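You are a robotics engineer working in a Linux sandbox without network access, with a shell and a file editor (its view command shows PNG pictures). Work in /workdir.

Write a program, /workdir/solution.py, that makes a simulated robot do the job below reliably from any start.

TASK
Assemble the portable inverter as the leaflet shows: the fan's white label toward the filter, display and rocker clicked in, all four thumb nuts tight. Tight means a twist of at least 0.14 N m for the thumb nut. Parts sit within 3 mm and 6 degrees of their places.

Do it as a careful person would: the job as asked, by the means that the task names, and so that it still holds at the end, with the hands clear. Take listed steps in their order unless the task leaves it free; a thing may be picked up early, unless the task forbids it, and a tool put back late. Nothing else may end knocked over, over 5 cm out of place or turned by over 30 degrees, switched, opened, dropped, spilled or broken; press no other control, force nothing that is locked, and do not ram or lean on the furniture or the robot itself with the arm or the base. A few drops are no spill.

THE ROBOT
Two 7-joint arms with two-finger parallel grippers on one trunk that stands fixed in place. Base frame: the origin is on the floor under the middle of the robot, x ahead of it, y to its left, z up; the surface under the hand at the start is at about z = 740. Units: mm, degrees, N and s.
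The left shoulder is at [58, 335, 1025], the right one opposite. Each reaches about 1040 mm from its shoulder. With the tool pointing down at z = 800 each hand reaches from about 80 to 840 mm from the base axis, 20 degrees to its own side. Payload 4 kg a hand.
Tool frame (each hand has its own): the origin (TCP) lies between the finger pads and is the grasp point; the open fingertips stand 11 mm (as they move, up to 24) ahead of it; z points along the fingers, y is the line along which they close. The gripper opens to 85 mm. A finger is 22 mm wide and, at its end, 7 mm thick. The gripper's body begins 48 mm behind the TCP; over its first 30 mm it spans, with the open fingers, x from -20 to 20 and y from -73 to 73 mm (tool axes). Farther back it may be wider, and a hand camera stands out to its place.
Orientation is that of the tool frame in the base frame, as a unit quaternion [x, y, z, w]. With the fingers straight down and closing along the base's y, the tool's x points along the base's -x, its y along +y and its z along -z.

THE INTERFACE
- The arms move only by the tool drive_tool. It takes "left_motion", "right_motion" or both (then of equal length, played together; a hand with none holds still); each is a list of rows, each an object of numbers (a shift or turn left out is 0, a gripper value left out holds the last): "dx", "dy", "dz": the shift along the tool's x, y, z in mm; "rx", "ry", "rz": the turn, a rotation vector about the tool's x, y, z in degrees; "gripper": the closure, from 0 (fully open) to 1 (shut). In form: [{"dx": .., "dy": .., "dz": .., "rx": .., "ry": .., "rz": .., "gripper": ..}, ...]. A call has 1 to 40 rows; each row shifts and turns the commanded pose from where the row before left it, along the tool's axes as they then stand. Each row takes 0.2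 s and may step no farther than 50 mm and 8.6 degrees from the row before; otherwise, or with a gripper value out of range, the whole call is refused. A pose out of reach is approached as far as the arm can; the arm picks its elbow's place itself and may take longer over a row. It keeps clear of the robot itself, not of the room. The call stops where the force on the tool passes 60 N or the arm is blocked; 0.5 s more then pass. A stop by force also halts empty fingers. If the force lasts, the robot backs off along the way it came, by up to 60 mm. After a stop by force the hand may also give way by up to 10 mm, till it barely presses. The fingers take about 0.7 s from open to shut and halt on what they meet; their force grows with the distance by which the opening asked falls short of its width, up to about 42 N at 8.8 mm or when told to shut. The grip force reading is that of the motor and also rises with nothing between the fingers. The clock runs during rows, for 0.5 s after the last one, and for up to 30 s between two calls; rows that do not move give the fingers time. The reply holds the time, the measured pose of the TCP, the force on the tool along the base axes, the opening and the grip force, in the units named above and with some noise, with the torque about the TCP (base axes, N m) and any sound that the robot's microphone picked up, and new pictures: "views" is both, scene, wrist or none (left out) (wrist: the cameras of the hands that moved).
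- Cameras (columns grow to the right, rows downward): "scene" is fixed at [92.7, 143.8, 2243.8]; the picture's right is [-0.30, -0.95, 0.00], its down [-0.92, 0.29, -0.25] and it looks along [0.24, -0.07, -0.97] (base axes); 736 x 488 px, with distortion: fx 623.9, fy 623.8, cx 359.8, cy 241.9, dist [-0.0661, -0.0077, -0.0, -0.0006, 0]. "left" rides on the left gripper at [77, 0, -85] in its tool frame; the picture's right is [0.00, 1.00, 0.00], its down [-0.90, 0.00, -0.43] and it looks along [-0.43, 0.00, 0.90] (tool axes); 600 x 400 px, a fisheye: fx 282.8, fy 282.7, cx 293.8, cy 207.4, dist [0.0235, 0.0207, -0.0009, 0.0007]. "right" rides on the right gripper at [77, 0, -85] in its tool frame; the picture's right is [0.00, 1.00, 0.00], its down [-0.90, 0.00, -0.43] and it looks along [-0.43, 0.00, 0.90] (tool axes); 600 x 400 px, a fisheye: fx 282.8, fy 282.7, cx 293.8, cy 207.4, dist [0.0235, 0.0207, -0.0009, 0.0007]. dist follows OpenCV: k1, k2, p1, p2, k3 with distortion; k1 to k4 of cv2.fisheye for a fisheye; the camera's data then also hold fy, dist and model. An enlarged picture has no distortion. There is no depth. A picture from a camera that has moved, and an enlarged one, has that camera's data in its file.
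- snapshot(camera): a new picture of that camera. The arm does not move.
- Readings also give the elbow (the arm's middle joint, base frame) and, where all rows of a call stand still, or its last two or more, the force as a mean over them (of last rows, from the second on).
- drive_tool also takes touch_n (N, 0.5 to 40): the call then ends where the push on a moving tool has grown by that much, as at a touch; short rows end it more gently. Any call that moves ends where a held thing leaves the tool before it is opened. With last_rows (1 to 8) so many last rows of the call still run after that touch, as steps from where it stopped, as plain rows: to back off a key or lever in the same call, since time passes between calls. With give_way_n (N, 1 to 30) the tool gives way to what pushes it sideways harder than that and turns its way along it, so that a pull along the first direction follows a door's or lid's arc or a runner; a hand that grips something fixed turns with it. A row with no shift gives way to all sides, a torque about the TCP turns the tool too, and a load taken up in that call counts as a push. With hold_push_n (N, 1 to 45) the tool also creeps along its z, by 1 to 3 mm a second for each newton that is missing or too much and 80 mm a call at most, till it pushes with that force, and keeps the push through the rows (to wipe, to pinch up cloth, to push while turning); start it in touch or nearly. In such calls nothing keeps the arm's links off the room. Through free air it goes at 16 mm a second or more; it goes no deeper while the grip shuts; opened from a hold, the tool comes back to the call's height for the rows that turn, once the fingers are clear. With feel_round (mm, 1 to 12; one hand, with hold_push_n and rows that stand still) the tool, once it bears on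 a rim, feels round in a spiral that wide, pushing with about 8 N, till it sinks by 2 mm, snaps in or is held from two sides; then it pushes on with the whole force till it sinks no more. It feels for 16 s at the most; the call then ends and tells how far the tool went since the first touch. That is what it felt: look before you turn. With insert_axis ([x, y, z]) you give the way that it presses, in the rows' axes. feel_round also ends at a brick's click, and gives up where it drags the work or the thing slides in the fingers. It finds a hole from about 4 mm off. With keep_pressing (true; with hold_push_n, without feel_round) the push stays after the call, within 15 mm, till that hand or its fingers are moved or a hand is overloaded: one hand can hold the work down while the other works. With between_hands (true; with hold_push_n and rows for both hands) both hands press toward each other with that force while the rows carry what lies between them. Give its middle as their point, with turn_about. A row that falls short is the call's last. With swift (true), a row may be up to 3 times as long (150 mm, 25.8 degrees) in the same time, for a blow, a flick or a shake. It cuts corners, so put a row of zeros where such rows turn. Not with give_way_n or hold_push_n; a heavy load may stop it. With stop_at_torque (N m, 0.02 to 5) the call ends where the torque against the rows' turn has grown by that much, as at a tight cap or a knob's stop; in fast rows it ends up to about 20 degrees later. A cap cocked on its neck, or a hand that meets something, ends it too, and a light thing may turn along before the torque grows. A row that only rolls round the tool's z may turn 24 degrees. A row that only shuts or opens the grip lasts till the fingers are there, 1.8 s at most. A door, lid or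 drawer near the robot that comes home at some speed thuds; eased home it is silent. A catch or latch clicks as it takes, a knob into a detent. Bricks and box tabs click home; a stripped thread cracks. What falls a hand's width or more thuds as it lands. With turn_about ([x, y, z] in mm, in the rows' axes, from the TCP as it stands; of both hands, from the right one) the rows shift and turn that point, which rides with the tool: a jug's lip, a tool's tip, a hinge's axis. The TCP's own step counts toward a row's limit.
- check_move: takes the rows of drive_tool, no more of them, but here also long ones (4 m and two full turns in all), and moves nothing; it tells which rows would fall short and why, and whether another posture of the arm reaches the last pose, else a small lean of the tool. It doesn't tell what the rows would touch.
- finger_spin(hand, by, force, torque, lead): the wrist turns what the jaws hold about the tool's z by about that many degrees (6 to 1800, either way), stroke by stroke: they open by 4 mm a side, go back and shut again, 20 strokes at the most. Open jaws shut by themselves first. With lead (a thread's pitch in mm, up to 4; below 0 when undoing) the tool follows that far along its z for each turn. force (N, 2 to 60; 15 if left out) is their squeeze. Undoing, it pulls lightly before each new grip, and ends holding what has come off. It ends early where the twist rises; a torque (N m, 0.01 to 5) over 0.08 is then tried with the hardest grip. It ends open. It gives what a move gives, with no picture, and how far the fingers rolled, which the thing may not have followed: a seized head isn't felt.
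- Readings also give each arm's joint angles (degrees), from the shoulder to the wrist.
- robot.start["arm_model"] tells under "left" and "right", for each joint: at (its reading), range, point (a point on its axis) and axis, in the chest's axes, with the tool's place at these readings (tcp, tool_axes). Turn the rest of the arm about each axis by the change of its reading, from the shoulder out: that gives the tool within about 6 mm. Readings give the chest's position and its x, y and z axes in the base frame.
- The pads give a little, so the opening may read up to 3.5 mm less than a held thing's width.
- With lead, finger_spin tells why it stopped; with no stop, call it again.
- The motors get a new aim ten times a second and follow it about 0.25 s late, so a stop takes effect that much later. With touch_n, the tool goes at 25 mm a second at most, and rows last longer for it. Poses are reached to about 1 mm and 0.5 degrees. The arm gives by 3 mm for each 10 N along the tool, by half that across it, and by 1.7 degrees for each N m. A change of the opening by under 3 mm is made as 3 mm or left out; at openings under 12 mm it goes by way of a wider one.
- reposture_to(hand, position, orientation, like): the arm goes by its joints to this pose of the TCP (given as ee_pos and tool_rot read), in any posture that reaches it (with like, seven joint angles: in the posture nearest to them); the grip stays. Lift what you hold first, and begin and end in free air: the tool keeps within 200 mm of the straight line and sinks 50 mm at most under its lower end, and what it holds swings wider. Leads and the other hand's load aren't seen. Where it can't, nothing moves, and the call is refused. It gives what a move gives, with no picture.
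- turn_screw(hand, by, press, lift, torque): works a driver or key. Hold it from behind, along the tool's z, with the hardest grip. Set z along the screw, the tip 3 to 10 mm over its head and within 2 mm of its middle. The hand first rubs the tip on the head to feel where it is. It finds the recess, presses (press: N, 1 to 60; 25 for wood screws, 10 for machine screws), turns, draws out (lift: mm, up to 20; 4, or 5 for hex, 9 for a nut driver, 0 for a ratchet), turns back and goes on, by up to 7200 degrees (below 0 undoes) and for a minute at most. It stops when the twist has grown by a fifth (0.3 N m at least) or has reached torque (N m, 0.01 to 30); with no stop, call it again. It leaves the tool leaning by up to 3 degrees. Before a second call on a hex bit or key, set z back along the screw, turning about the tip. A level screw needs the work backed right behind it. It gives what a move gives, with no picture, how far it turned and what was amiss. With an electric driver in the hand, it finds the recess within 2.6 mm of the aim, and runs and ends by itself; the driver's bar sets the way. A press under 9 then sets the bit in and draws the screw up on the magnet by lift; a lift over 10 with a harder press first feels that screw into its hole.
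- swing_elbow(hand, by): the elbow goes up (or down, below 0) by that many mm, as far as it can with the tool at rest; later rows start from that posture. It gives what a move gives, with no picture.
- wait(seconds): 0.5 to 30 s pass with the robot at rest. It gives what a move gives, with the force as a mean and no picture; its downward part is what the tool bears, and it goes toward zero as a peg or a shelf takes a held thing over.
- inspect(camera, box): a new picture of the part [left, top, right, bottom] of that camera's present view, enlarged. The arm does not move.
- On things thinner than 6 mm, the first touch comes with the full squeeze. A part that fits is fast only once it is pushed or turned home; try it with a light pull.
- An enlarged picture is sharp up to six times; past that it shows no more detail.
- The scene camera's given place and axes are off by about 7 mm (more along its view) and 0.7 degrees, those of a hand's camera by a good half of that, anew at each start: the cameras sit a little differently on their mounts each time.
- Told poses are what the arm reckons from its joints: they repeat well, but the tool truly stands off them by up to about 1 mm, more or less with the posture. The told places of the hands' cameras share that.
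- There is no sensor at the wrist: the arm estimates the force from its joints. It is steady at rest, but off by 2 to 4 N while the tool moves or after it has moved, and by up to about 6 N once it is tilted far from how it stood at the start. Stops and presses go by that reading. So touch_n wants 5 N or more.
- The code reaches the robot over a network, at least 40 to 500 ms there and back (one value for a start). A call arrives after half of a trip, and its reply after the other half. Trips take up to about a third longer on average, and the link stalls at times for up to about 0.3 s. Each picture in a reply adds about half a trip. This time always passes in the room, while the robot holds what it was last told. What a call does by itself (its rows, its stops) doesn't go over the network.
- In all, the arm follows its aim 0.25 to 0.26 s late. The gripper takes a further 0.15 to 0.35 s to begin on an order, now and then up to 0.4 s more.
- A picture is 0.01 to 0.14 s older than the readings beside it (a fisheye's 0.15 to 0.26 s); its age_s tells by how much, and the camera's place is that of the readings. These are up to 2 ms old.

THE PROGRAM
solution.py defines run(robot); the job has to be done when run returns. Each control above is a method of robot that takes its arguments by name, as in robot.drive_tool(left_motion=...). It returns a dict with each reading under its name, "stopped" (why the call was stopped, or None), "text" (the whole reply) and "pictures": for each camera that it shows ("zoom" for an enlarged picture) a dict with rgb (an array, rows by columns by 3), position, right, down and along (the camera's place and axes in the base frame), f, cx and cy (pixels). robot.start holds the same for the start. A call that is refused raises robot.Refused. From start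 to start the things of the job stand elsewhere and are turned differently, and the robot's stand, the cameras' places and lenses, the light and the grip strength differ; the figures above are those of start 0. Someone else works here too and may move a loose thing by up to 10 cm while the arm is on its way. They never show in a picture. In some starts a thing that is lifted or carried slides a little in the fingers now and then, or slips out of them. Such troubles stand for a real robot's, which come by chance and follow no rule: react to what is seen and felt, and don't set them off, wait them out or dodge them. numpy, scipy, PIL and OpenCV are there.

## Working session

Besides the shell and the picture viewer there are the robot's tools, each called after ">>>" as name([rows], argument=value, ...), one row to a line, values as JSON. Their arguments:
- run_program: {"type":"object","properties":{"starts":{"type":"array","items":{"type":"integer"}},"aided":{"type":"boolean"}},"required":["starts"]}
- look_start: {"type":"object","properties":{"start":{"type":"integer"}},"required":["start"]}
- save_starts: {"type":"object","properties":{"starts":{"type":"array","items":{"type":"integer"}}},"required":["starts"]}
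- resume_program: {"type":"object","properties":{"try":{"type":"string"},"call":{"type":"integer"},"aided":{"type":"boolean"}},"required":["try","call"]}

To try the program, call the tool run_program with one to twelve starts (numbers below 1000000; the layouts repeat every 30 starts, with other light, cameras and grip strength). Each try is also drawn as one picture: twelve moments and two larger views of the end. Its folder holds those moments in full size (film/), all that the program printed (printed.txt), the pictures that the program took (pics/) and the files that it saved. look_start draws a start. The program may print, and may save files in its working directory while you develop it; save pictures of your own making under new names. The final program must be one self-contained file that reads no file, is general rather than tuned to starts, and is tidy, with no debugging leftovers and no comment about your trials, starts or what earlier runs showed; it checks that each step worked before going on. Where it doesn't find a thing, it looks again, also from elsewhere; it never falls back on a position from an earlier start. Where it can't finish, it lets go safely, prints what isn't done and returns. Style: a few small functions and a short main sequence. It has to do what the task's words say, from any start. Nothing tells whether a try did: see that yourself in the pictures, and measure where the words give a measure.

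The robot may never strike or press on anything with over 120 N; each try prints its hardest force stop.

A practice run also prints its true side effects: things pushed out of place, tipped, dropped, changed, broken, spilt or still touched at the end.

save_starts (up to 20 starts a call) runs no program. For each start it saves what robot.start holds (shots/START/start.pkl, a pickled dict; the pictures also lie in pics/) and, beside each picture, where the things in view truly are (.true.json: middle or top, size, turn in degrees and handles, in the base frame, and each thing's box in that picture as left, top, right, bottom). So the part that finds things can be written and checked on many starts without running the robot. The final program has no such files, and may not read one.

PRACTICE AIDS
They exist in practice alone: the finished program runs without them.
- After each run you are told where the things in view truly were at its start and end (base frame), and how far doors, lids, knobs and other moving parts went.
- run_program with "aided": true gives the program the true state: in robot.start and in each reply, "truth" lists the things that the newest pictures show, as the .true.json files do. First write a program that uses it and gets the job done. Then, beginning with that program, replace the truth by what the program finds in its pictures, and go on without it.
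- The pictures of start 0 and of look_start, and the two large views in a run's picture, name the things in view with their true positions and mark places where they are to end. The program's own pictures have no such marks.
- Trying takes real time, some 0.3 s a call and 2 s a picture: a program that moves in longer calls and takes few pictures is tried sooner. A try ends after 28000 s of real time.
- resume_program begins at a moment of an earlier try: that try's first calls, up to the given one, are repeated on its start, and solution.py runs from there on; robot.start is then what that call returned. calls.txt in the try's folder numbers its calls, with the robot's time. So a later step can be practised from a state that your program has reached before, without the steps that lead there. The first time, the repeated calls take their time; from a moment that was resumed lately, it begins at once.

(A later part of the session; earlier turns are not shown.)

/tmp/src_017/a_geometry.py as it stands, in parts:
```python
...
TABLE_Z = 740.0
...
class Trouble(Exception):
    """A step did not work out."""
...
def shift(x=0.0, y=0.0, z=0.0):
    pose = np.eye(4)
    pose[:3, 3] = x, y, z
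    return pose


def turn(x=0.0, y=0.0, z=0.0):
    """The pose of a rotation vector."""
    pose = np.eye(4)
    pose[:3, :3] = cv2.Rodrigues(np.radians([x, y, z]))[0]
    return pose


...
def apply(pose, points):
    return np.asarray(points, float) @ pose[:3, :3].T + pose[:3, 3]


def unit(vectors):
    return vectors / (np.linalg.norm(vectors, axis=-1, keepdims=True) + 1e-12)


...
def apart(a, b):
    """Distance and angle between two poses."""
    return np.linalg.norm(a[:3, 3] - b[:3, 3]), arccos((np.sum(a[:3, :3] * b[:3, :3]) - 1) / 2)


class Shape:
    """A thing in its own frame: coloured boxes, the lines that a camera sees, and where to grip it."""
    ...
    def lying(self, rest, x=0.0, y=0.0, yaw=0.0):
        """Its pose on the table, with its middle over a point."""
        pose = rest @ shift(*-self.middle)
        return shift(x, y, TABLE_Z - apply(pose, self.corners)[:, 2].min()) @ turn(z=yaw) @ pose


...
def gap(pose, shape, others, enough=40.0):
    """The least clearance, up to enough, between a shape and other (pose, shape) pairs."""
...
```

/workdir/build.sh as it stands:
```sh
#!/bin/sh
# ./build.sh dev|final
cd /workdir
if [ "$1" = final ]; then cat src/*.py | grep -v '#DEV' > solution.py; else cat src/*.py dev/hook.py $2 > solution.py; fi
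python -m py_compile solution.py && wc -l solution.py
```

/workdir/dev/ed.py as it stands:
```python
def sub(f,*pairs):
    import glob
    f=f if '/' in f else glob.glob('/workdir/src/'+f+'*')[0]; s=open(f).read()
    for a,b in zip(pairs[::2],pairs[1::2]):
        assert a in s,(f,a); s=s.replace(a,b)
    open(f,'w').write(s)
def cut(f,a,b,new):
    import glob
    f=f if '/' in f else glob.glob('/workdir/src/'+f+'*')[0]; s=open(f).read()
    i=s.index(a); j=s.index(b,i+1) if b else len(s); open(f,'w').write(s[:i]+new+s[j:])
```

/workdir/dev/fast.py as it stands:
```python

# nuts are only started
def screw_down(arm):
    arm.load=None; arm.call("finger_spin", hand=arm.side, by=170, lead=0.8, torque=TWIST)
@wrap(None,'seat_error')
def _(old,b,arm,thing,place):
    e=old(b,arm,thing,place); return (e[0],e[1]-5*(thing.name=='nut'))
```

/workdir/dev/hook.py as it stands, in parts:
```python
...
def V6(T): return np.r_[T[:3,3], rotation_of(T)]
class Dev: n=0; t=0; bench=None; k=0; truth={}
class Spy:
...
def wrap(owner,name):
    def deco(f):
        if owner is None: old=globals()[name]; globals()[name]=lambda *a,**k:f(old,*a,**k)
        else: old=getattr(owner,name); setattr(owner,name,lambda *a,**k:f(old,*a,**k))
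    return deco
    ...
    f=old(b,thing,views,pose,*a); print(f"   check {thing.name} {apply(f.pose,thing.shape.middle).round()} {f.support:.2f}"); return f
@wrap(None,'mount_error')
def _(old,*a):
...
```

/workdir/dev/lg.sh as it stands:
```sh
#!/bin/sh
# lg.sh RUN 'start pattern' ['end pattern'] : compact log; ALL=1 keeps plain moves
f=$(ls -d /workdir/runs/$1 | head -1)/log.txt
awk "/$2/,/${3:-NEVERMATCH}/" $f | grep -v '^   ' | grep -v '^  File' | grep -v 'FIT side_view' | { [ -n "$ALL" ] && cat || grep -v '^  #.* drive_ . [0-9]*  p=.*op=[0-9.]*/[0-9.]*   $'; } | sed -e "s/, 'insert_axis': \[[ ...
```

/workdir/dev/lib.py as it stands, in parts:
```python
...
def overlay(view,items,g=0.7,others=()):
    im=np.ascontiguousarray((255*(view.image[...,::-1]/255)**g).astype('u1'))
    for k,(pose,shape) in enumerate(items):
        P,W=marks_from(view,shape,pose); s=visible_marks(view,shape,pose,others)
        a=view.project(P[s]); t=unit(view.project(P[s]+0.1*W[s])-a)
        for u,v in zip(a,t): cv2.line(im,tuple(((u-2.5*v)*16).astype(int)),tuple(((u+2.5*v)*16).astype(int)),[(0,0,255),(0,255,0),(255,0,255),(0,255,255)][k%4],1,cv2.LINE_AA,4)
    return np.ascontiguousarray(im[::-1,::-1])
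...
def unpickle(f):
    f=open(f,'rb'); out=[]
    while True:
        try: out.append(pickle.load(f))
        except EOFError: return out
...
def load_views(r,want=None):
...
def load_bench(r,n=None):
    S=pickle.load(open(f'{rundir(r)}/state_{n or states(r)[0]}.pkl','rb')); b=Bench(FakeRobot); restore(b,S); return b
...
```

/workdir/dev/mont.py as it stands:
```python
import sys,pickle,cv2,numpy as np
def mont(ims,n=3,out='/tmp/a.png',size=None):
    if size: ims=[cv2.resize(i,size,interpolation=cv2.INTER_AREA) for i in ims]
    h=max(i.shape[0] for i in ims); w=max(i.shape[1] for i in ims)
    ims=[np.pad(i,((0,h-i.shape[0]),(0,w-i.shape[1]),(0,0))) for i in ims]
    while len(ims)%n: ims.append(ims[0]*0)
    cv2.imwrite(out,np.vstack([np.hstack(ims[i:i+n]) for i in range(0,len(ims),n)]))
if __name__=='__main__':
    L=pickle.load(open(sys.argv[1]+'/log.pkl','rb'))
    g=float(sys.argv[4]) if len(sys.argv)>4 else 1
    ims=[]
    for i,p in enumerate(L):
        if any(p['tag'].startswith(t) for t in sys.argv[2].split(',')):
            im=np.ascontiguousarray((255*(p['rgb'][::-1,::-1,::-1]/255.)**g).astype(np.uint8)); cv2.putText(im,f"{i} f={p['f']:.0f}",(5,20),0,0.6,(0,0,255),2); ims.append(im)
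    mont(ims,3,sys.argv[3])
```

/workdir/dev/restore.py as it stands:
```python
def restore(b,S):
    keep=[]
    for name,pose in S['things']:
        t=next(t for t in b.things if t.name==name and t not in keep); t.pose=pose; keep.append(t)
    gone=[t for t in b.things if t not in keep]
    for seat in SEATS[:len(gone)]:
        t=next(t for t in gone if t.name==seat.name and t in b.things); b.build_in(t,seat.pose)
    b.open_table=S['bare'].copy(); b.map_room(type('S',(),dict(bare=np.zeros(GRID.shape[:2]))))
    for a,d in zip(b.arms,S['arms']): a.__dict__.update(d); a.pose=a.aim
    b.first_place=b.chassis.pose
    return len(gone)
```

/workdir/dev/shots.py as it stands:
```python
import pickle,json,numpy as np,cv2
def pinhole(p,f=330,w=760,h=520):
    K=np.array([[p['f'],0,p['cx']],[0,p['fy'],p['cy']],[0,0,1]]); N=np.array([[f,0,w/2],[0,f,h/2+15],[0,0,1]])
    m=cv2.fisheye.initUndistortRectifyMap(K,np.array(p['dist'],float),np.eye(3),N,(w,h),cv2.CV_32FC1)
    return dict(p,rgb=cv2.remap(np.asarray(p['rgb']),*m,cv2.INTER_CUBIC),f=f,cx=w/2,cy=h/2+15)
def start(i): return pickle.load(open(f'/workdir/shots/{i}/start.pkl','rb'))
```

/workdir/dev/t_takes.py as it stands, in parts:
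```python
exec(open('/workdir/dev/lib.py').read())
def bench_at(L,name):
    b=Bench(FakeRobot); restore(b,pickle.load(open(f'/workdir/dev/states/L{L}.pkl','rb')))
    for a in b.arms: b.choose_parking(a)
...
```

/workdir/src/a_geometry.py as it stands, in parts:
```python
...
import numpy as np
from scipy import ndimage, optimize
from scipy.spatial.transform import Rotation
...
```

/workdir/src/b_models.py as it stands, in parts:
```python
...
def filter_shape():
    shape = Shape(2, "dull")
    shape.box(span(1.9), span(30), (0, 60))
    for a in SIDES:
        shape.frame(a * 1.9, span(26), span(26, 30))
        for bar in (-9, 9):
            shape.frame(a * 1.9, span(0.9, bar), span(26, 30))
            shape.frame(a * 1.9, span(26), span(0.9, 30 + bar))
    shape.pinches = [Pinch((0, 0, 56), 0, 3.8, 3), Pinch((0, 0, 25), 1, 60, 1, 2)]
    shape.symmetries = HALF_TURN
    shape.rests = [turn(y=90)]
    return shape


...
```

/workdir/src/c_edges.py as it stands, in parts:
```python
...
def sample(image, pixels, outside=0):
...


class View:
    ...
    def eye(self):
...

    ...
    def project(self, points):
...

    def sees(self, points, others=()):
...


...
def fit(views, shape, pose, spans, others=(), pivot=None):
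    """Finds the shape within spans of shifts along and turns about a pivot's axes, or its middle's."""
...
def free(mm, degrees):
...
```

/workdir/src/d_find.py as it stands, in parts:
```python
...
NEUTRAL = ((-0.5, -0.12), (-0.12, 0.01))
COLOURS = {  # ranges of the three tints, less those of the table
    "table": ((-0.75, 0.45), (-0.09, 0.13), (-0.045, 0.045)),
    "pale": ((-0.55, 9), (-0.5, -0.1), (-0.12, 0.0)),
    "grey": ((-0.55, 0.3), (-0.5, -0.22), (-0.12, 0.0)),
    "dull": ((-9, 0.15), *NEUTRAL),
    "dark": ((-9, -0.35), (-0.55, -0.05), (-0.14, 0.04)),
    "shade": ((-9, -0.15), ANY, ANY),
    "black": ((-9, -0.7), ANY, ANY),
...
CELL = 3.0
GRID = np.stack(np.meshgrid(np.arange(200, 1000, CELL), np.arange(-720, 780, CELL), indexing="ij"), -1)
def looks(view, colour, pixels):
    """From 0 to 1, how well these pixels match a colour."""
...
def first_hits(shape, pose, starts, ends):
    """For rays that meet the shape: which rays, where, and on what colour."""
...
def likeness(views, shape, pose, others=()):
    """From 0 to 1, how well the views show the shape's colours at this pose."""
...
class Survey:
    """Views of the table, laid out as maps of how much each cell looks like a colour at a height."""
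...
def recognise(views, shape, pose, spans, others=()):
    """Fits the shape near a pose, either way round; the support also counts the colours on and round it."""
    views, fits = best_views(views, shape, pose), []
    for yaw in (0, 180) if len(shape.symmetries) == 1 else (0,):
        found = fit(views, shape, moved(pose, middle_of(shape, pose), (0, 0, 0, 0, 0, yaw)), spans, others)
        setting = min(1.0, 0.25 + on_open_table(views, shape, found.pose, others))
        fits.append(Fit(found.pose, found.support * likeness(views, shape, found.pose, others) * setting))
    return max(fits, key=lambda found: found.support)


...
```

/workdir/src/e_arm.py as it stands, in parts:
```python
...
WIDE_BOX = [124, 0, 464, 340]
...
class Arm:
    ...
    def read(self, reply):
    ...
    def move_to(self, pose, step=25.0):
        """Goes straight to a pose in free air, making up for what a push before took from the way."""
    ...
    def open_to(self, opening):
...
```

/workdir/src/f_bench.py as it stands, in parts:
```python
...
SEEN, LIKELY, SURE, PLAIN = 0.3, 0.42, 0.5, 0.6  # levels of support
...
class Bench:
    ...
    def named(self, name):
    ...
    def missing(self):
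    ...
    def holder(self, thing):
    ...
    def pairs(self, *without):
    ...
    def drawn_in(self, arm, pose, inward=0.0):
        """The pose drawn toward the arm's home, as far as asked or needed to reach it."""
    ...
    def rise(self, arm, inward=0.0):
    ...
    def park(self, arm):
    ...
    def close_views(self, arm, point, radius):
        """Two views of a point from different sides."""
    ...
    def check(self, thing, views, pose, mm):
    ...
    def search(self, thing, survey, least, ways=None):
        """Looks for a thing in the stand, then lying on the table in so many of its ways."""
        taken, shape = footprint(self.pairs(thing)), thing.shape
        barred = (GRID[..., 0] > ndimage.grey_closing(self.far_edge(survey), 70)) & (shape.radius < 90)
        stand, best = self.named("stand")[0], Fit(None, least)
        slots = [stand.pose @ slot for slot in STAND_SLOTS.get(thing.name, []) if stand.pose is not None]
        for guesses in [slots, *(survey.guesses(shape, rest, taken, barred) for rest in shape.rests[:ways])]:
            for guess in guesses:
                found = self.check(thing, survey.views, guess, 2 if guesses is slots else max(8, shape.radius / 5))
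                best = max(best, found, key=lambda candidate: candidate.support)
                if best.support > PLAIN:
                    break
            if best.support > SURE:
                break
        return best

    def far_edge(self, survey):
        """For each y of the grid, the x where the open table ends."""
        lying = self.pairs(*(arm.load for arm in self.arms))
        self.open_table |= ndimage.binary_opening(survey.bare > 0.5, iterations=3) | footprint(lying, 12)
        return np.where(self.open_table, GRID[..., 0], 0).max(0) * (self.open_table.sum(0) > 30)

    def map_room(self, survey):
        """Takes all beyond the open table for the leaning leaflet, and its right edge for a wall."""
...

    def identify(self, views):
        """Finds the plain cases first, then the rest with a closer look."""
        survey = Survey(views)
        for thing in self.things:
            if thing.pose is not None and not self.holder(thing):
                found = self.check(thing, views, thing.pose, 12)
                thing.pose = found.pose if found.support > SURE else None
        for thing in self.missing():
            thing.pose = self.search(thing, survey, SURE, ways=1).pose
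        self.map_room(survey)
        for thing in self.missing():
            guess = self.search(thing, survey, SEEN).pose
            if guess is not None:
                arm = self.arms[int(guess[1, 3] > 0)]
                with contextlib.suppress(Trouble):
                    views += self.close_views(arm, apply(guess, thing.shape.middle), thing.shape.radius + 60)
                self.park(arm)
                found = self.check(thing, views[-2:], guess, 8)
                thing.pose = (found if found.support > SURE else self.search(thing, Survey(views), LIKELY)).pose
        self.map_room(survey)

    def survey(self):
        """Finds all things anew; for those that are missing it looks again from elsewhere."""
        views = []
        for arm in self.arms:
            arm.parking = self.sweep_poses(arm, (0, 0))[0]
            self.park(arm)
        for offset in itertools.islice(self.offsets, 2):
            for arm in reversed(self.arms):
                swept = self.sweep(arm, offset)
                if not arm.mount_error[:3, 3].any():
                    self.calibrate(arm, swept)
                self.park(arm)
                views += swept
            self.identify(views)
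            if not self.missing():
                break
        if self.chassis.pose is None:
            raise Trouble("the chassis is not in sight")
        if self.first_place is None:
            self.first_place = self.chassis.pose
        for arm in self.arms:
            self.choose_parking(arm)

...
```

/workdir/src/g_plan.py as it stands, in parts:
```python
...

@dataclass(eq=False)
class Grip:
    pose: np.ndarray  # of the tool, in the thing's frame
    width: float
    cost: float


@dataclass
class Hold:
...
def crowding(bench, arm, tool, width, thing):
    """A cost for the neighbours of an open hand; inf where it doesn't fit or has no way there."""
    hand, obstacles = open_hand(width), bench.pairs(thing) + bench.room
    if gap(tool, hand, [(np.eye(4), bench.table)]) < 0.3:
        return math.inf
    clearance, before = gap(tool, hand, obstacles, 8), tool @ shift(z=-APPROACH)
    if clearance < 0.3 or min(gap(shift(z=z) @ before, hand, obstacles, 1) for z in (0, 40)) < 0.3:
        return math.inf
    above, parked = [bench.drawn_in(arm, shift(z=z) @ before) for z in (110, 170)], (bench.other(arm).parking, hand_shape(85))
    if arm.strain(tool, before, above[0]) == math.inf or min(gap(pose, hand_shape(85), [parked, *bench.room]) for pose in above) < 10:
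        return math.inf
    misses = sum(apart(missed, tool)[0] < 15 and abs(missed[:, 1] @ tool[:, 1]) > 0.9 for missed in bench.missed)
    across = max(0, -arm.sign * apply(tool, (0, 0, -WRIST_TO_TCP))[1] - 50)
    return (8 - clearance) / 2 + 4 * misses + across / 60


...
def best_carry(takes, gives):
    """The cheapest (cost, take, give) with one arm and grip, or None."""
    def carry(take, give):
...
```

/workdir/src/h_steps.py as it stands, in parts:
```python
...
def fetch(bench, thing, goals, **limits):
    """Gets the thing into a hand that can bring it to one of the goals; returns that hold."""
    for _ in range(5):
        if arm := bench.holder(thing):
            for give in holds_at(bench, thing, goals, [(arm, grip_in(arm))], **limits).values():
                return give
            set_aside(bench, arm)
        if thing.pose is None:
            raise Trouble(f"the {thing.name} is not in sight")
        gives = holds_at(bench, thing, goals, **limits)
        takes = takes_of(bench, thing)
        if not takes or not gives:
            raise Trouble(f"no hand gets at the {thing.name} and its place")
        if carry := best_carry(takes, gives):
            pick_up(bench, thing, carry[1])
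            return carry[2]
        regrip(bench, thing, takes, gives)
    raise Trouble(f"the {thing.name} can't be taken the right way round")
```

```bash
cd /workdir && ALL=1 W=170 dev/lg.sh '024*' TAKE | head -50;  python dev/sum.py '024*'
```

```text
TAKE louvre left w=2.5 tilt=56 cost=51.1 lean=-32 grip=[ 0. -59.16 74.4 -80.18 -80.18 -61.52]
 #3 t=503.4 drive_ l 2 p=[658.0, 268.4, 900.9] F=[0.1, 0.8, 0.7] op=60.0/0.1 
 #4 t=508.6 repost l p=[473.7, 11.2, 924.4] F=[1.7, 0.0, 0.2] op=60.0/0.1 [ 64 34 -2 116 85 54 -67] 
 #5 t=512.3 drive_ l 14 p=[537.6, -316.2, 924.1] F=[0.2, 0.2, 1.2] op=60.0/0.0 
 FIT refit louvre v[7] s=0.83 c=0.98 n=[192] d=[-1.33 1.68 0.62 0.34 -0.09 0.2 ]
 #8 t=516.2 drive_ l 1 p=[538.2, -315.9, 924.6] F=[0.4, 0.5, 1.4] op=18.7/0.0 
 #9 t=518.6 drive_ l 8 p=[540.0, -315.9, 788.7] F=[1.2, 0.9, 0.5] op=18.7/0.1 
 FIT refit louvre v[11] s=0.83 c=0.91 n=[170] d=[-0.07 -0.06 0.12 0.01 0.03 -0.02]
 #12 t=521.4 drive_ l 1 p=[542.3, -315.4, 787.2] F=[1.0, 1.2, 0.8] op=18.7/0.0 
 #13 t=523.5 drive_ l 7 T8.0 p=[563.2, -312.9, 772.6] F=[1.6, 0.2, 1.1] op=18.7/0.0 
 #14 t=525.0 drive_ l 1 p=[563.3, -312.5, 777.8] F=[2.7, 0.9, 4.1] op=6.7/45.2 
 #15 t=526.8 drive_ l 5 p=[563.7, -312.8, 809.3] F=[2.0, 1.8, 3.0] op=3.6/40.9 
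 #16 t=529.0 drive_ l 7 p=[558.9, -295.8, 957.2] F=[1.2, 0.5, 0.3] op=2.4/40.0 
 #17 t=532.5 drive_ l 14 p=[481.2, 19.7, 958.2] F=[1.7, 0.6, 0.6] op=2.4/40.3 
 #18 t=539.5 repost l p=[431.1, 17.5, 1079.8] F=[1.4, -0.4, 0.9] op=2.4/39.7 [ 28 7 -3 99 -18 50 42] 
 FIT refit louvre v[20] s=0.82 c=0.94 n=[61] d=[-0.14 -1.12 -1.85 -1.19 0.04 0.01]
 #21 t=544.7 repost r p=[481.1, -86.1, 1101.9] F=[-4.6, 0.1, 0.7] op=85.2/0.0 [ 4 31 -1 73 -44 96 -64] 
 FIT refit louvre v[23] s=0.72 c=0.98 n=[100] d=[ 1.91 -0.6 0.61 -0. -0. 0. ]
 #24 t=548.2 drive_ r 1 p=[481.1, -86.1, 1101.9] F=[-4.5, 0.0, 0.7] op=11.3/0.1 
 #25 t=549.7 drive_ r 4 p=[459.8, -45.5, 1061.6] F=[-5.4, 0.5, 1.6] op=11.3/0.0 
 FIT refit louvre v[27] s=0.69 c=0.92 n=[88] d=[-0.24 0.46 0.18 -0. -0. 0. ]
 #28 t=552.3 drive_ r 1 p=[459.1, -44.0, 1059.2] F=[-5.3, 0.1, 1.3] op=11.3/0.0 
 #29 t=554.4 drive_ r 7 T8.0 p=[451.4, -27.5, 1042.4] F=[-2.7, 0.1, 1.3] op=11.3/0.0 
 #30 t=555.7 drive_ r 1 p=[451.4, -27.3, 1042.3] F=[-2.7, 0.3, 1.3] op=2.4/39.6 
 #31 t=557.0 drive_ l 1 p=[430.9, 17.2, 1079.6] F=[1.7, -1.1, 1.7] op=10.8/0.0 
 #32 t=558.3 drive_ l 3 p=[424.7, 29.5, 1104.5] F=[0.9, 0.1, 0.2] op=10.8/0.0 
 #33 t=559.6 drive_ l 3 p=[412.1, 54.7, 1157.5] F=[1.7, 0.1, -0.3] op=10.8/0.0 
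 #34 t=566.6 repost l p=[479.5, 444.1, 1077.2] F=[1.0, -0.4, 0.2] op=10.8/0.0 [-34 16 1 89 -29 79 -78] 
 #35 t=568.5 drive_ l 1 p=[479.5, 443.9, 1077.3] F=[0.5, -1.1, 0.3] op=85.2/0.1 
 #36 t=572.5 repost r p=[636.2, 29.9, 966.0] F=[-2.1, -1.5, -0.3] op=2.4/39.5 [ 32 61 2 20 -1 99 -40] 
 FIT refit chassis v[38] s=0.77 c=0.81 n=[422] d=[ 1.14 -1.41 -0. 0. 0. 0.22]
 FIT refit louvre v[40, 42] s=0.69 c=0.87 n=[52, 190] d=[ 0.21 -1.66 -0.38 -0.42 -0.03 -0.25]
 #43 t=579.6 drive_ r 3 p=[635.9, 28.6, 933.3] F=[-0.7, -0.5, -1.0] op=2.4/40.3 
 #44 t=581.3 drive_ r 5 T8.0 p=[636.3, 28.5, 912.3] F=[-0.5, -0.1, 0.2] op=2.4/39.9 
 FIT refit chassis v[46] s=0.79 c=0.81 n=[147] d=[-0.13 0.06 -0. 0. 0. 0. ]
 FIT refit louvre v[46, 48] s=0.68 c=0.91 n=[52, 191] d=[-0.12 0.44 -1.31 0.2 -0.05 0.11]
 #49 t=586.2 drive_ r 1 T8.0 p=[636.6, 28.5, 913.7] F=[-0.5, -0.2, 0.2] op=2.4/39.9 
 FIT refit chassis v[51] s=0.77 c=0.82 n=[147] d=[-0.05 -0.11 -0. 0. 0. 0. ]
 FIT refit louvre v[51, 53] s=0.68 c=0.89 n=[53, 191] d=[-0.09 -0.11 0.24 -0. 0.02 -0.03]
 #54 t=591.1 drive_ r 1 T8.0 p=[636.5, 28.5, 913.6] F=[-0.5, -0.1, 0.2] op=2.4/40.4 
 #55 t=593.2 drive_ r 7 T10 p=[636.2, 28.9, 903.8] F=[-0.1, 0.3, 0.0] op=2.4/39.9 
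 #56 t=597.1 drive_ r 16 T10 p=[636.2, 29.1, 843.0] F=[-1.5, 0.1, -1.2] op=2.4/40.2 
 #57 t=599.5 drive_ r 8 T10 p=[636.1, 28.8, 832.2] F=[-0.9, 0.1, 0.3] op=2.4/40.1 
HEIGHT louvre True [-0.1 0.11 -1.11 0.12 -0.03 0.01] hold [ 0.03 -1.45 -1.46 -0.22 -0.06 -0.17]
 #58 t=600.8 drive_ r 1 p=[636.1, 28.9, 832.4] F=[-0.9, 0.2, 0.4] op=10.8/0.1 
 #59 t=602.1 drive_ r 3 p=[636.4, 29.1, 860.4] F=[-1.6, 0.1, 0.3] op=10.8/0.0 
 #60 t=603.8 drive_ r 1 p=[636.7, 29.2, 860.5] F=[-1.6, 0.3, 0.3] op=60.5/0.0 
 FIT refit louvre v[62, 64] s=0.76 c=0.98 n=[58, 21] d=[ 0.33 0.66 0.8 -0.39 0.27 0.1 ]
ERROR louvre -1.39 -2.37
 #65 t=608.6 drive_ r 2 p=[636.5, 29.2, 898.9] F=[-0.3, 1.0, -0.8] op=60.5/0.1 
## 024_start206 L26
 | louvre@2 [l2 t56] H(-0.1,0.1,-1.1) E(-1.4,-2.4) | !== END call=67 t=614.9 real=166 cpu=7
```

```bash
cd /workdir
python - <<'EOF'
exec(open('/workdir/dev/ed.py').read())
sub('h','''        if carry := best_carry(takes, gives):
            pick_up''','''        carry = best_carry(takes, gives)
        if carry and carry[1].cost < min(take.cost for take in takes.values()) + 12:
            pick_up''')
sub('g','4 * misses','8 * misses')
s=open('/workdir/src/d_find.py').read()
s=s.rstrip('\n')+'''


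def oddness(view, shape, others, ground):
    """A quarter-size map, near 1 where the shape's colours show unexplained and near -1 where it can't be."""
    pixels = np.stack(np.meshgrid(*(np.arange(0, size, 4) for size in view.open.shape[::-1])), -1)
    rays = np.insert((pixels - view.centre) / view.focal, 2, 1, axis=2).reshape(-1, 3) @ view.pose[:3, :3].T
    ends = view.eye + rays * (TABLE_Z - view.eye[2]) / np.minimum(rays[:, 2:], -0.01)
    match = {colour: looks(view, colour, pixels).ravel() for colour in COLOURS} | {"": np.ones(len(ends))}
    known = 1 - sample(np.float32(ground), (ends[:, 1::-1] - GRID[0, 0, ::-1]) / CELL)
    for pose, other in others:
        hit, _, colours = first_hits(other, pose, view.eye, ends)
        for colour in set(colours):
            which = np.flatnonzero(hit)[colours == colour]
            known[which] = np.maximum(known[which], match[colour][which])
    alike = np.max([match[colour] for colour in set(shape.colours)], axis=0) * (1 - match["table"])
    known, alike = ndimage.maximum_filter(known.reshape(pixels.shape[:2]), 3), alike.reshape(pixels.shape[:2])
    return np.float32(alike * (1 - known) - (1 - alike) * (1 - 0.7 * known)) * view.open[::4, ::4]


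class Oddities:
    """What views show that may be a missing shape, however it has fallen."""

    def __init__(self, views, shape, others, ground):
        self.shape, self.maps = shape, [(view, oddness(view, shape, others, ground)) for view in views]

    def spots(self, count=2):
        """The likeliest places of its middle."""
        points = np.array([np.insert(GRID, 2, TABLE_Z + z, axis=2) for z in range(6, 120, 12)])
        total = sum(sample(odd, view.project(points) / 4) for view, odd in self.maps)
        seen = sum(sample(view.open, view.project(points)) for view, _ in self.maps)
        blur = np.median(np.ptp(self.shape.corners, 0)) / 5 / CELL
        scores = ndimage.gaussian_filter(np.maximum(total / (seen + 1), 0), (0, blur, blur))
        for _ in range(count):
            spot = points[np.unravel_index(scores.argmax(), scores.shape)]
            Oddities.score = scores.max()  #DEV
            if scores.max() > 0.12:
                yield spot
            scores[:, np.linalg.norm(GRID - spot[:2], axis=2) < self.shape.radius + 30] = 0

    def poses(self, spot, count=20):
        """Different poses near a spot at which its outline covers most of what is odd."""
        random, hull = np.random.default_rng(0), spatial.ConvexHull(self.shape.corners - self.shape.middle)
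        triangles = hull.points[hull.simplices]
        areas = np.cumsum(np.linalg.norm(np.cross(*np.diff(triangles, axis=1).transpose(1, 0, 2)), axis=1))
        chosen = np.searchsorted(areas / areas[-1], np.linspace(0, 1, 160))
        points = np.einsum("ij,ijk->ik", random.dirichlet((1, 1, 1), 160), triangles[chosen])

        def cover(middles, turns):
            back = turns.inv().as_matrix()
            placed, normals = points @ back + middles[:, None], hull.equations[chosen, :3] @ back
            return sum((sample(odd, view.project(placed) / 4) * np.maximum(normals @ unit(view.eye - spot), 0)).sum(1)
                       for view, odd in self.maps) - np.maximum(TABLE_Z - placed[..., 2], 0).sum(1)

        middles, turns = np.tile(spot, (3000, 1)), Rotation.random(3000, 0)
        best = np.argsort(-cover(middles, turns))[:150]
        for size in np.geomspace(0.25, 0.03, 14):
            nudges = random.normal(size=(2, 150, 20, 3)) * size * (np.arange(20) > 0)[:, None]
            middles = np.repeat(middles[best], 20, 0) + nudges[0].reshape(-1, 3) * self.shape.radius / 2
            turns = Rotation.from_rotvec(nudges[1].reshape(-1, 3)) * turns[np.repeat(best, 20)]
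            covers = cover(middles, turns)
            best = covers.reshape(150, 20).argmax(1) + 20 * np.arange(150)
        poses = []
        for i in best[np.argsort(-covers[best])]:
            pose = shift(*middles[i]) @ turn(*turns[i].as_rotvec(degrees=True)) @ shift(*-self.shape.middle)
            if all(apart(pose @ same, other)[1] > 20 for other in poses for same in self.shape.symmetries):
                poses.append(pose)
        return poses[:count]


'''
open('/workdir/src/d_find.py','w').write(s)
sub('a','from scipy import ndimage, optimize','from scipy import ndimage, optimize, spatial')
sub('f','''    def far_edge(''','''    def ground(self):
        """The cells of the table before the leaflet, bare or not."""
        closed = ndimage.minimum_filter(ndimage.maximum_filter(np.pad(self.open_table, 40), 51), 55)
        return closed[40:-40, 40:-40]

    def far_edge(''')
EOF
grep -n "SURVEY\|STEP\|check filter\|Trouble" runs/018_start197/log.txt | sed -n '/STEP 3/,$p' | cut -c1-110 | head -70; ls runs/018_start197/ov | sed -n '/^27/,$p' | tr '\n' ' '; ls runs/016_start141/*.pkl runs/016_start137/*.pkl
```

```text
351:== STEP 3 filter call=260 t=547.2 real=672 cpu=79
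366:Trouble: the filter slipped from the fingers
391:   check filter [ 553. -166.  777.] 0.36
392:   check filter [640.  40. 755.] 0.41
393:   check filter [226.  33. 742.] 0.12
394:   check filter [ 221. -220.  740.] 0.21
395:   check filter [222.   5. 740.] 0.19
396:   check filter [813. -86. 742.] 0.16
407:   check filter [ 553. -166.  777.] 0.36
408:   check filter [640.  40. 755.] 0.41
409:   check filter [226.  33. 742.] 0.12
410:   check filter [ 221. -220.  740.] 0.21
411:   check filter [222.   5. 740.] 0.19
412:   check filter [813. -86. 742.] 0.16
416:   check filter [639.  40. 755.] 0.50
465:SURVEY 319 wall -477.0 [('chassis', [502, 98, 786]), ('cover', [529, 456, 794]), ('board', [384, 439, 764]
478:   check filter [639.  40. 755.] 0.54
501:Trouble: the right arm has no clear way
513:   check filter [638.  41. 756.] 0.34
521:   check filter [ 553. -166.  777.] 0.38
522:   check filter [221.   8. 744.] 0.24
523:   check filter [812. -79. 743.] 0.16
524:   check filter [ 224. -419.  743.] 0.21
525:   check filter [ 241. -261.  742.] 0.12
526:   check filter [641.  41. 754.] 0.29
532:   check filter [ 553. -166.  777.] 0.38
533:   check filter [221.   8. 744.] 0.24
534:   check filter [812. -79. 743.] 0.16
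535:   check filter [ 224. -419.  743.] 0.21
536:   check filter [ 241. -261.  742.] 0.12
537:   check filter [641.  41. 754.] 0.29
541:   check filter [ 561. -175.  777.] 0.30
542:   check filter [ 553. -164.  777.] 0.28
543:   check filter [221.   8. 744.] 0.24
544:   check filter [812. -79. 743.] 0.16
545:   check filter [ 224. -419.  743.] 0.21
546:   check filter [ 241. -261.  742.] 0.12
547:   check filter [641.  41. 754.] 0.29
572:SURVEY 371 wall -477.0 [('chassis', [502, 98, 786]), ('cover', [529, 456, 794]), ('board', [384, 439, 764]
592:   check filter [ 553. -164.  777.] 0.28
593:   check filter [221.  27. 738.] 0.20
594:   check filter [ 225. -411.  739.] 0.16
595:   check filter [814. -83. 734.] 0.17
596:   check filter [641.  40. 751.] 0.28
597:   check filter [227.   0. 741.] 0.12
603:   check filter [ 553. -164.  777.] 0.28
604:   check filter [221.  27. 738.] 0.20
605:   check filter [ 225. -411.  739.] 0.16
606:   check filter [814. -83. 734.] 0.17
607:   check filter [641.  40. 751.] 0.28
608:   check filter [227.   0. 741.] 0.12
633:SURVEY 398 wall -477.0 [('chassis', [502, 97, 786]), ('cover', [529, 455, 794]), ('board', [384, 439, 764]
634:== STEP 3 filter call=398 t=852.0 real=968 cpu=143
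635:Trouble: the filter is not in sight
660:   check filter [ 552. -162.  777.] 0.34
661:   check filter [816. -95. 744.] 0.15
662:   check filter [ 231. -439.  742.] 0.13
663:   check filter [ 230. -416.  742.] 0.14
664:   check filter [643.  41. 751.] 0.26
665:   check filter [808. -81. 752.] 0.21
671:   check filter [ 552. -162.  777.] 0.34
672:   check filter [816. -95. 744.] 0.15
673:   check filter [ 231. -439.  742.] 0.13
674:   check filter [ 230. -416.  742.] 0.14
675:   check filter [643.  41. 751.] 0.26
676:   check filter [808. -81. 752.] 0.21
680:   check filter [ 558. -169.  777.] 0.37
681:   check filter [ 553. -163.  777.] 0.31
682:   check filter [816. -95. 744.] 0.15
683:   check filter [ 231. -439.  742.] 0.13
runs/016_start137/state_75.pkl
runs/016_start137/views.pkl
runs/016_start141/fits.pkl
runs/016_start141/state_76.pkl
runs/016_start141/views.pkl
```

```bash
cd /workdir && cat > dev/t_odd.py <<'EOF'
exec(open('/workdir/dev/lib.py').read())
def show(v,odd,items):
    a=overlay(v,items); m=cv2.resize(odd,a.shape[1::-1],interpolation=cv2.INTER_NEAREST)[::-1,::-1]
    return a,cv2.cvtColor(((m+1)*127).astype('u1'),cv2.COLOR_GRAY2BGR)
def trial(run,state,name,wide,close,show_wide=False):
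    b=load_bench(run,state); V=load_views(run,lambda m:m['n'] in list(wide)+list(close)); t=[t for t in b.named(name) if t.pose is None]; t=(t or b.named(name))[0]; t.pose=None
    W=[V[n] for n in wide if n in V and V[n].m['box']==WIDE_BOX]; C=[V[n] for n in close if n in V]; t0=time.time(); ims=[]
    O=Oddities(W,t.shape,b.pairs(),b.ground())
    for s in O.spots(3): print(run,name,'spot',s,Oddities.score)
    if show_wide: return [x for v,o in O.maps for x in show(v,o,[])]
    O=Oddities(C,t.shape,b.pairs(),b.ground())
    for s in O.spots(1):
        print(' close spot',s,Oddities.score,time.time()-t0); P=O.poses(s); print(time.time()-t0); R=[]
        for p in P:
            f=fit(C,t.shape,p,free(6,12),b.pairs()); R.append((f.support*likeness(C,t.shape,f.pose,b.pairs()),f,p))
        print(' ',[round(r[0],2) for r in R],time.time()-t0); r=max(R,key=lambda r:r[0]); print(' ',apply(r[1].pose,t.shape.middle),apart(r[1].pose,r[2]),'gap',gap(r[1].pose,t.shape,b.pairs()+[(np.eye(4),b.table)]))
        for v,o in O.maps: ims+=show(v,o,[(r[1].pose,t.shape)])
    return ims
if __name__=='__main__':
    ims=trial('016_start141',76,'louvre',range(32),(52,55))+trial('018_start197',398,'filter',range(275,305),range(305,312))+trial('016_start137',75,'nut',range(32),(43,46))
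    mont(ims,4,size=(350,350))
EOF
export OMP_NUM_THREADS=1 OPENBLAS_NUM_THREADS=1; python -c "
exec(open('/workdir/dev/lib.py').read())
print([(m['n'],m['box']==WIDE_BOX) for m in unpickle('runs/018_start197/views.pkl') if 270<m['n']<330])"; python dev/t_odd.py
```

```text
[(281, True), (284, True), (287, True), (291, True), (294, True), (297, True), (301, False), (304, False), (308, False), (311, False), (315, False), (318, False), (322, True), (325, True), (328, True)]
016_start141 louvre spot [ 776. -282.  782.] 0.51191527
 close spot [ 785. -267.  746.] 0.5232215 3.9886465072631836
4.709488391876221
  [0.2, 0.18, 0.14, 0.76, 0.21, 0.15, 0.16, 0.23, 0.2, 0.15, 0.22, 0.26, 0.22, 0.15, 0.18, 0.1, 0.16, 0.19, 0.19] 9.359798669815063
  [ 771.94 -280.86  769.2 ] (np.float64(4.069021161563818), 8.687005296853437) gap -1.279476363836693
018_start197 filter spot [548. 543. 794.] 0.19227673
 close spot [545. 513. 770.] 0.12621431 3.8571274280548096
4.632289409637451
  [0.09, 0.12, 0.12, 0.08, 0.08, 0.09, 0.07, 0.11, 0.09, 0.09, 0.07, 0.08, 0.07, 0.14, 0.12, 0.04, 0.12, 0.1, 0.12, 0.05] 6.121481418609619
  [556.78 524.63 772.42] (np.float64(0.7764514549298952), 0.9031629331794532) gap -2.0945119087975286
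016_start137 nut spot [734. 324. 746.] 0.6085373
016_start137 nut spot [848. -30. 782.] 0.5877049
016_start137 nut spot [ 896. -105.  746.] 0.5493743
 close spot [ 368. -150.  746.] 0.41963455 3.9684925079345703
4.863414764404297
  [0.45, 0.53, 0.46, 0.48, 0.48, 0.45, 0.63, 0.35, 0.58, 0.53, 0.5, 0.52, 0.43, 0.44, 0.45, 0.35, 0.4, 0.36] 6.973084449768066
  [ 371.82 -153.83  752.74] (np.float64(3.317858685975379), 5.926836333768849) gap -1.2697621784192386
```

```bash
cd /workdir && export OMP_NUM_THREADS=1 OPENBLAS_NUM_THREADS=1; python - <<'EOF'
__name__='x'
exec(open('/workdir/dev/t_odd.py').read())
ims=trial('018_start197',398,'filter',range(275,300),(301,304))+trial('016_start137',75,'nut',range(32),(43,46))+trial('016_start137',75,'nut',range(32),(43,46),True)
b=load_bench('016_start137',75); ims.append(cv2.cvtColor((b.open_table*100+b.ground()*150).astype('u1'),cv2.COLOR_GRAY2BGR))
mont(ims,6,size=(270,270))
EOF
```

```text
018_start197 filter spot [548. 543. 794.] 0.19227673
 close spot [659.  30. 746.] 0.24612996 4.235013246536255
5.043808698654175
  [0.25, 0.25, 0.5, 0.22, 0.22, 0.21, 0.28, 0.18, 0.26, 0.23, 0.3, 0.22, 0.14, 0.3, 0.24, 0.2, 0.18, 0.19, 0.2, 0.23] 10.156622648239136
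  [638.55  39.93 754.88] (np.float64(12.205405301317553), 12.649888555693757) gap -1.1376062087751393
016_start137 nut spot [734. 324. 746.] 0.6085373
016_start137 nut spot [848. -30. 782.] 0.5877049
016_start137 nut spot [ 896. -105.  746.] 0.5493743
 close spot [ 368. -150.  746.] 0.41963455 3.879591464996338
4.691548824310303
  [0.45, 0.53, 0.46, 0.48, 0.48, 0.45, 0.63, 0.35, 0.58, 0.53, 0.5, 0.52, 0.43, 0.44, 0.45, 0.35, 0.4, 0.36] 6.776037931442261
  [ 371.82 -153.83  752.74] (np.float64(3.317858685975379), 5.926836333768849) gap -1.2697621784192386
016_start137 nut spot [734. 324. 746.] 0.6085373
016_start137 nut spot [848. -30. 782.] 0.5877049
016_start137 nut spot [ 896. -105.  746.] 0.5493743
```

View /tmp/a.png

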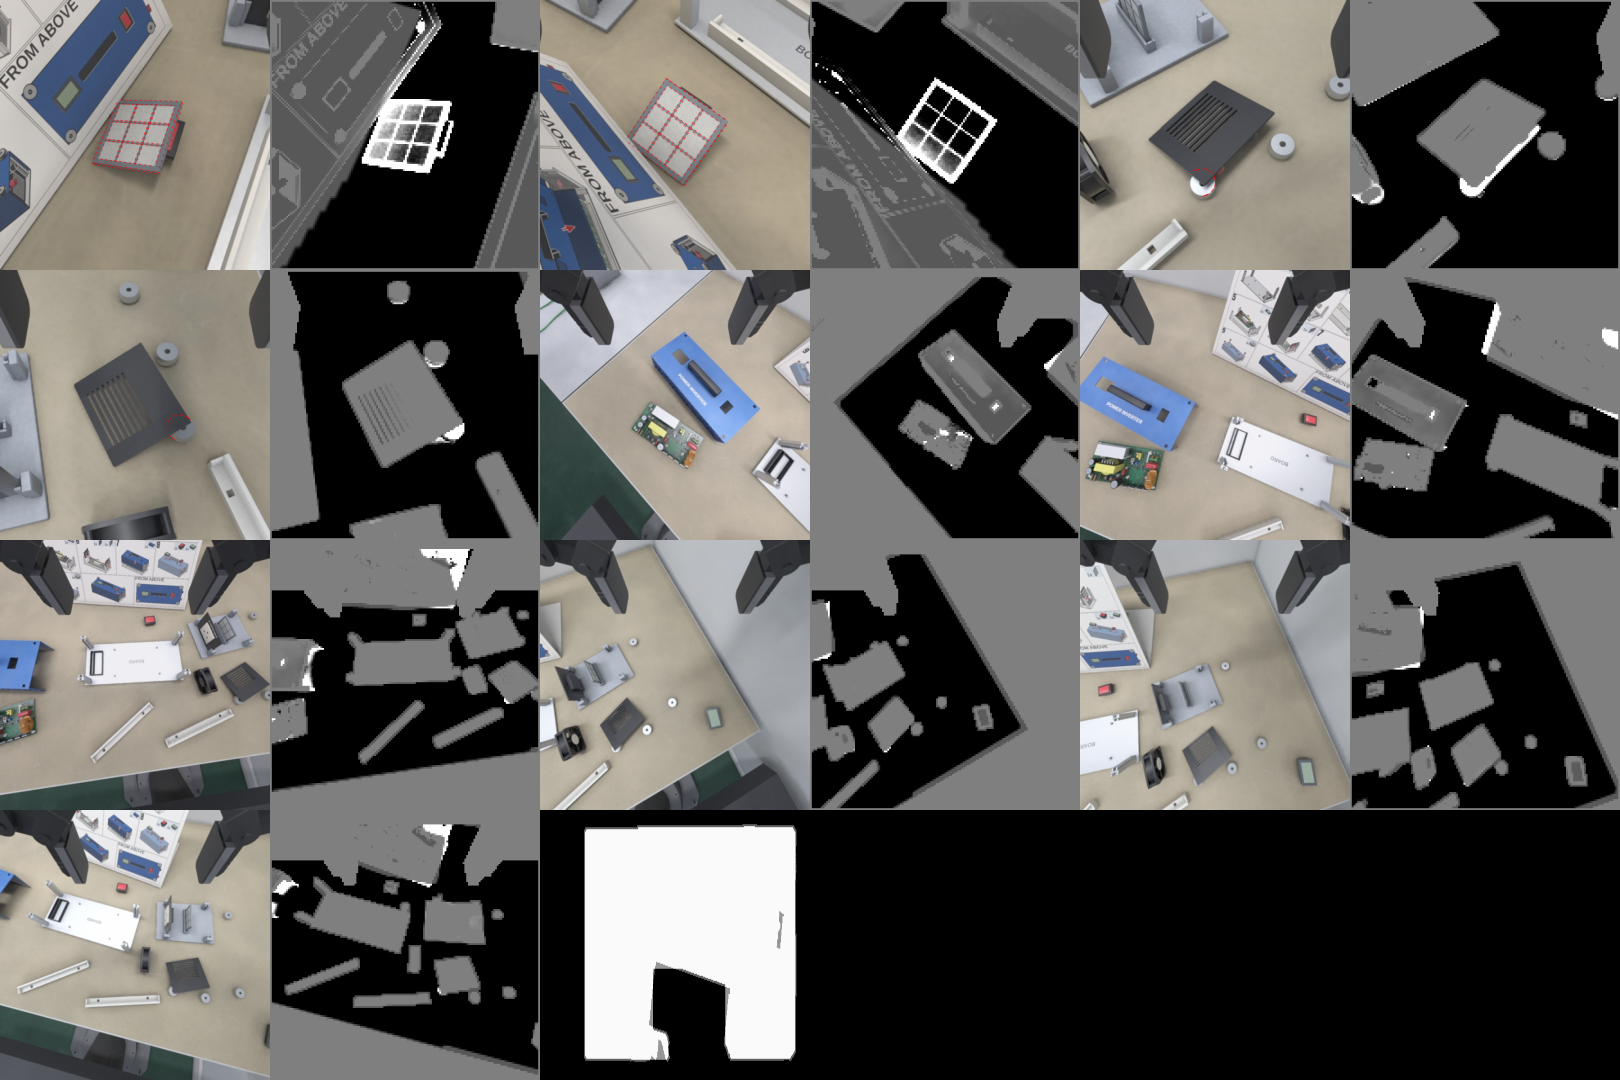

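```bash
cd /workdir && export OMP_NUM_THREADS=1 OPENBLAS_NUM_THREADS=1; python - <<'EOF'
exec(open('/workdir/dev/lib.py').read())
V=load_views('018_start197',lambda m:275<m['n']<305)
for n,v in V.items():
    P=np.array([[638.5+a,40+b,756.5] for a in range(-14,15,2) for b in range(-14,15,2)])
    if v.sees(P).all(): print(n,np.percentile(sample(v.tints,v.project(P))-v.table_tint,[10,50,90],axis=0).T.ravel())
EOF
```

```text
284 [-0.02  0.1   0.21 -0.26 -0.26 -0.25 -0.04 -0.04 -0.04]
287 [ 0.19  0.31  0.43 -0.26 -0.25 -0.24 -0.04 -0.04 -0.04]
294 [ 0.13  0.25  0.37 -0.26 -0.25 -0.24 -0.04 -0.04 -0.04]
297 [ 0.15  0.28  0.39 -0.26 -0.25 -0.24 -0.04 -0.04 -0.04]
301 [-0.29  0.12  0.22 -0.32 -0.25 -0.25 -0.05 -0.04 -0.04]
304 [-0.1   0.27  0.39 -0.31 -0.25 -0.24 -0.05 -0.04 -0.04]
```

```bash
cd /workdir && python - <<'EOF'
exec(open('/workdir/dev/ed.py').read())
sub('b','Shape(2, "dull")','Shape(2, "mesh")')
sub('d','''    "dull": ((-9, 0.15), *NEUTRAL),
''','''    "dull": ((-9, 0.15), *NEUTRAL),
    "mesh": ((-9, 0.6), *NEUTRAL),
''')
cut('f','    def identify','    def survey','''    def search_fallen(self, thing, views, least):
        """Looks in close views for a thing that lies anyhow, also on others."""
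        shape, others, best = thing.shape, self.pairs(), Fit(None, least)
        oddities = Oddities(views, shape, others + self.room, self.ground())
        for spot in oddities.spots(1):
            upright = shape.lying(shape.rests[0], *spot[:2])
            for guess in (upright, *oddities.poses(spot)):
                found = self.check(thing, views, guess, 6)
                found.support -= 0.08 * (guess is not upright)
                if abs(gap(found.pose, shape, [*others, (np.eye(4), self.table)])) < 4:
                    best = max(best, found, key=lambda candidate: candidate.support)
        return best

    def hunt(self, thing, views):
        """Takes a closer look wherever the views hint at a missing thing; returns its pose or None."""
        guess, best = self.search(thing, Survey(views), SEEN).pose, Fit(None, LIKELY)
        spots = list(Oddities(views, thing.shape, self.pairs() + self.room, self.ground()).spots(2))
        if guess is not None:
            middle = apply(guess, thing.shape.middle)
            spots = [middle] + [spot for spot in spots if math.dist(spot, middle) > 60]
        for spot in spots:
            arm = self.arms[int(spot[1] > 0)]
            with contextlib.suppress(Trouble):
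                close = self.close_views(arm, spot, thing.shape.radius + 60)
                fits = [best, self.search(thing, Survey(views + close), LIKELY)]
                if guess is not None:
                    fits.append(self.check(thing, close, guess, 8))
                if max(found.support for found in fits) < PLAIN:
                    fits.append(self.search_fallen(thing, close, LIKELY))
                best = max(fits, key=lambda found: found.support)
            self.park(arm)
            if best.support > SURE:
                break
        return best.pose

    def identify(self, views):
        """Finds the plain cases first, then the rest with a closer look."""
        survey = Survey(views)
        for thing in self.things:
            if thing.pose is not None and not self.holder(thing):
                found = self.check(thing, views, thing.pose, 12)
                thing.pose = found.pose if found.support > SURE else None
        for thing in self.missing():
            thing.pose = self.search(thing, survey, SURE, ways=1).pose
        self.map_room(survey)
        for thing in self.missing():
            thing.pose = self.hunt(thing, views)
        self.map_room(survey)

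''')
sub('c','''@dataclass
class Fit:
    pose: np.ndarray
    support: float  # share of the marks in sight that lie on an edge of the picture
''','''@dataclass
class Fit:
    pose: np.ndarray
    support: float  # share of the marks in sight that lie on an edge of the picture

    def __gt__(self, other):
        return self.support > other.support
''')
sub('f',', key=lambda candidate: candidate.support)',')','max(fits, key=lambda found: found.support)','max(fits)','max(found.support for found in fits)','max(fits).support')
sub('d','max(fits, key=lambda found: found.support)','max(fits)','def spots(self, count=2)','def spots(self, count)')
sub('/workdir/dev/hook.py','''@wrap(None,'mount_error')''','''@wrap(Bench,'hunt')
def _(old,b,thing,views):
    print('HUNT',thing.name,Dev.n); pickle.dump(state(b),open(f'hunt_{Dev.n}.pkl','wb')); p=old(b,thing,views); print('HUNTED',thing.name,None if p is None else (apply(p,thing.shape.middle).round(),p[2,:3])); 
    for v in Dev.close: cv2.imwrite(f'ov/{v.n:03d}_hunt.jpg',overlay(v,[] if p is None else [(p,thing.shape)]))
    Dev.close.clear(); return p
@wrap(Bench,'close_views')
def _(old,b,arm,point,r):
    print('CLOSE',arm.side,point,Dev.n); v=old(b,arm,point,r); Dev.close+=v*(r!=160); return v
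@wrap(None,'mount_error')''','truth={}','truth={}; close=[]')
EOF
cat > dev/drop.py <<'EOF'

# practice only: lets parts fall on their first carry, and goes on past a failed step
Dev.rng=None; Dev.dropped=set(); Dev.due=None
DROP=os.environ.get('X') or 'rail fan filter board outlet louvre display rocker nut'
@wrap(None,'pick_up')
def _(old,b,thing,take):
    if Dev.rng is None:
        Dev.rng=np.random.default_rng(int(abs(b.arms[0].lens['f'])*1000)); Dev.which=set(Dev.rng.choice(DROP.split(),NDROP,replace=False)); print('WILL DROP',Dev.which)
    old(b,thing,take)
    if thing.name in Dev.dropped or thing.name not in Dev.which: return
    Dev.dropped.add(thing.name); arm=take.arm; u=Dev.rng.random()
    if u>0.3: b.rise(arm)
    if u>0.55:
        d=(b.chassis.centre-thing.centre)[:2]*Dev.rng.uniform(0.1,0.9); arm.move_to(b.drawn_in(arm,shift(*d)@arm.aim))
    print('DROP',thing.name,round(u,2),thing.centre); arm.load=None; thing.pose=None; arm.open_to(arm.opening+7)
    raise Trouble(f'the {thing.name} was let fall')
NDROP=3
EOF
cat dev/fast.py dev/drop.py > /tmp/x.py; ./build.sh dev dev/fast.py; export OMP_NUM_THREADS=1 OPENBLAS_NUM_THREADS=1; python - <<'EOF'
exec(open('/workdir/dev/lib.py').read())
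for run,state,name,wide,close in (('016_start141',76,'louvre',range(32),(52,55)),('018_start197',398,'filter',range(275,300),(301,304)),('016_start137',75,'nut',range(32),(43,46))):
    b=load_bench(run,state); V=load_views(run,lambda m:m['n'] in list(wide)+list(close)); t=[t for t in b.named(name) if t.pose is None][0]
    W=[V[n] for n in wide if n in V and V[n].m['box']==WIDE_BOX]; C=[V[n] for n in close if n in V]; t0=time.time()
    for s in Oddities(W,t.shape,b.pairs()+b.room,b.ground()).spots(3): print(run,name,'spot',s,Oddities.score)
    g=b.search(t,Survey(W),SEEN); print('guess',g.support,g.pose is not None and apply(g.pose,t.shape.middle))
    f=b.search_fallen(t,C,0.3); print(f.support,f.pose is not None and (apply(f.pose,t.shape.middle),f.pose[2,:3]),time.time()-t0)
EOF
```

```text
2041 solution.py
016_start141 louvre spot [ 794. -273.  746.] 0.36455172
guess 0.3 False
0.6810415413891944 (array([ 771.94, -280.85,  769.19]), array([-0.74,  0.65,  0.17])) 56.11163258552551
018_start197 filter spot [641.  42. 746.] 0.7222784
018_start197 filter spot [743. 321. 758.] 0.2020833
018_start197 filter spot [656. -63. 746.] 0.19666483
guess 0.5081329710336729 [643.95  38.97 745.31]
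0.756415054021104 (array([638.54,  39.94, 754.9 ]), array([-0.88,  0.47, -0.01])) 10.913391828536987
016_start137 nut spot [ 893. -108.  746.] 0.5266171
016_start137 nut spot [653. -72. 746.] 0.5263767
016_start137 nut spot [ 797. -105.  746.] 0.49405086
guess 0.49546109677138267 [752.45 707.28 750.19]
0.5302579055287243 (array([ 370.68, -155.96,  747.68]), array([-0.13,  0.11,  0.99])) 10.074950695037842
```

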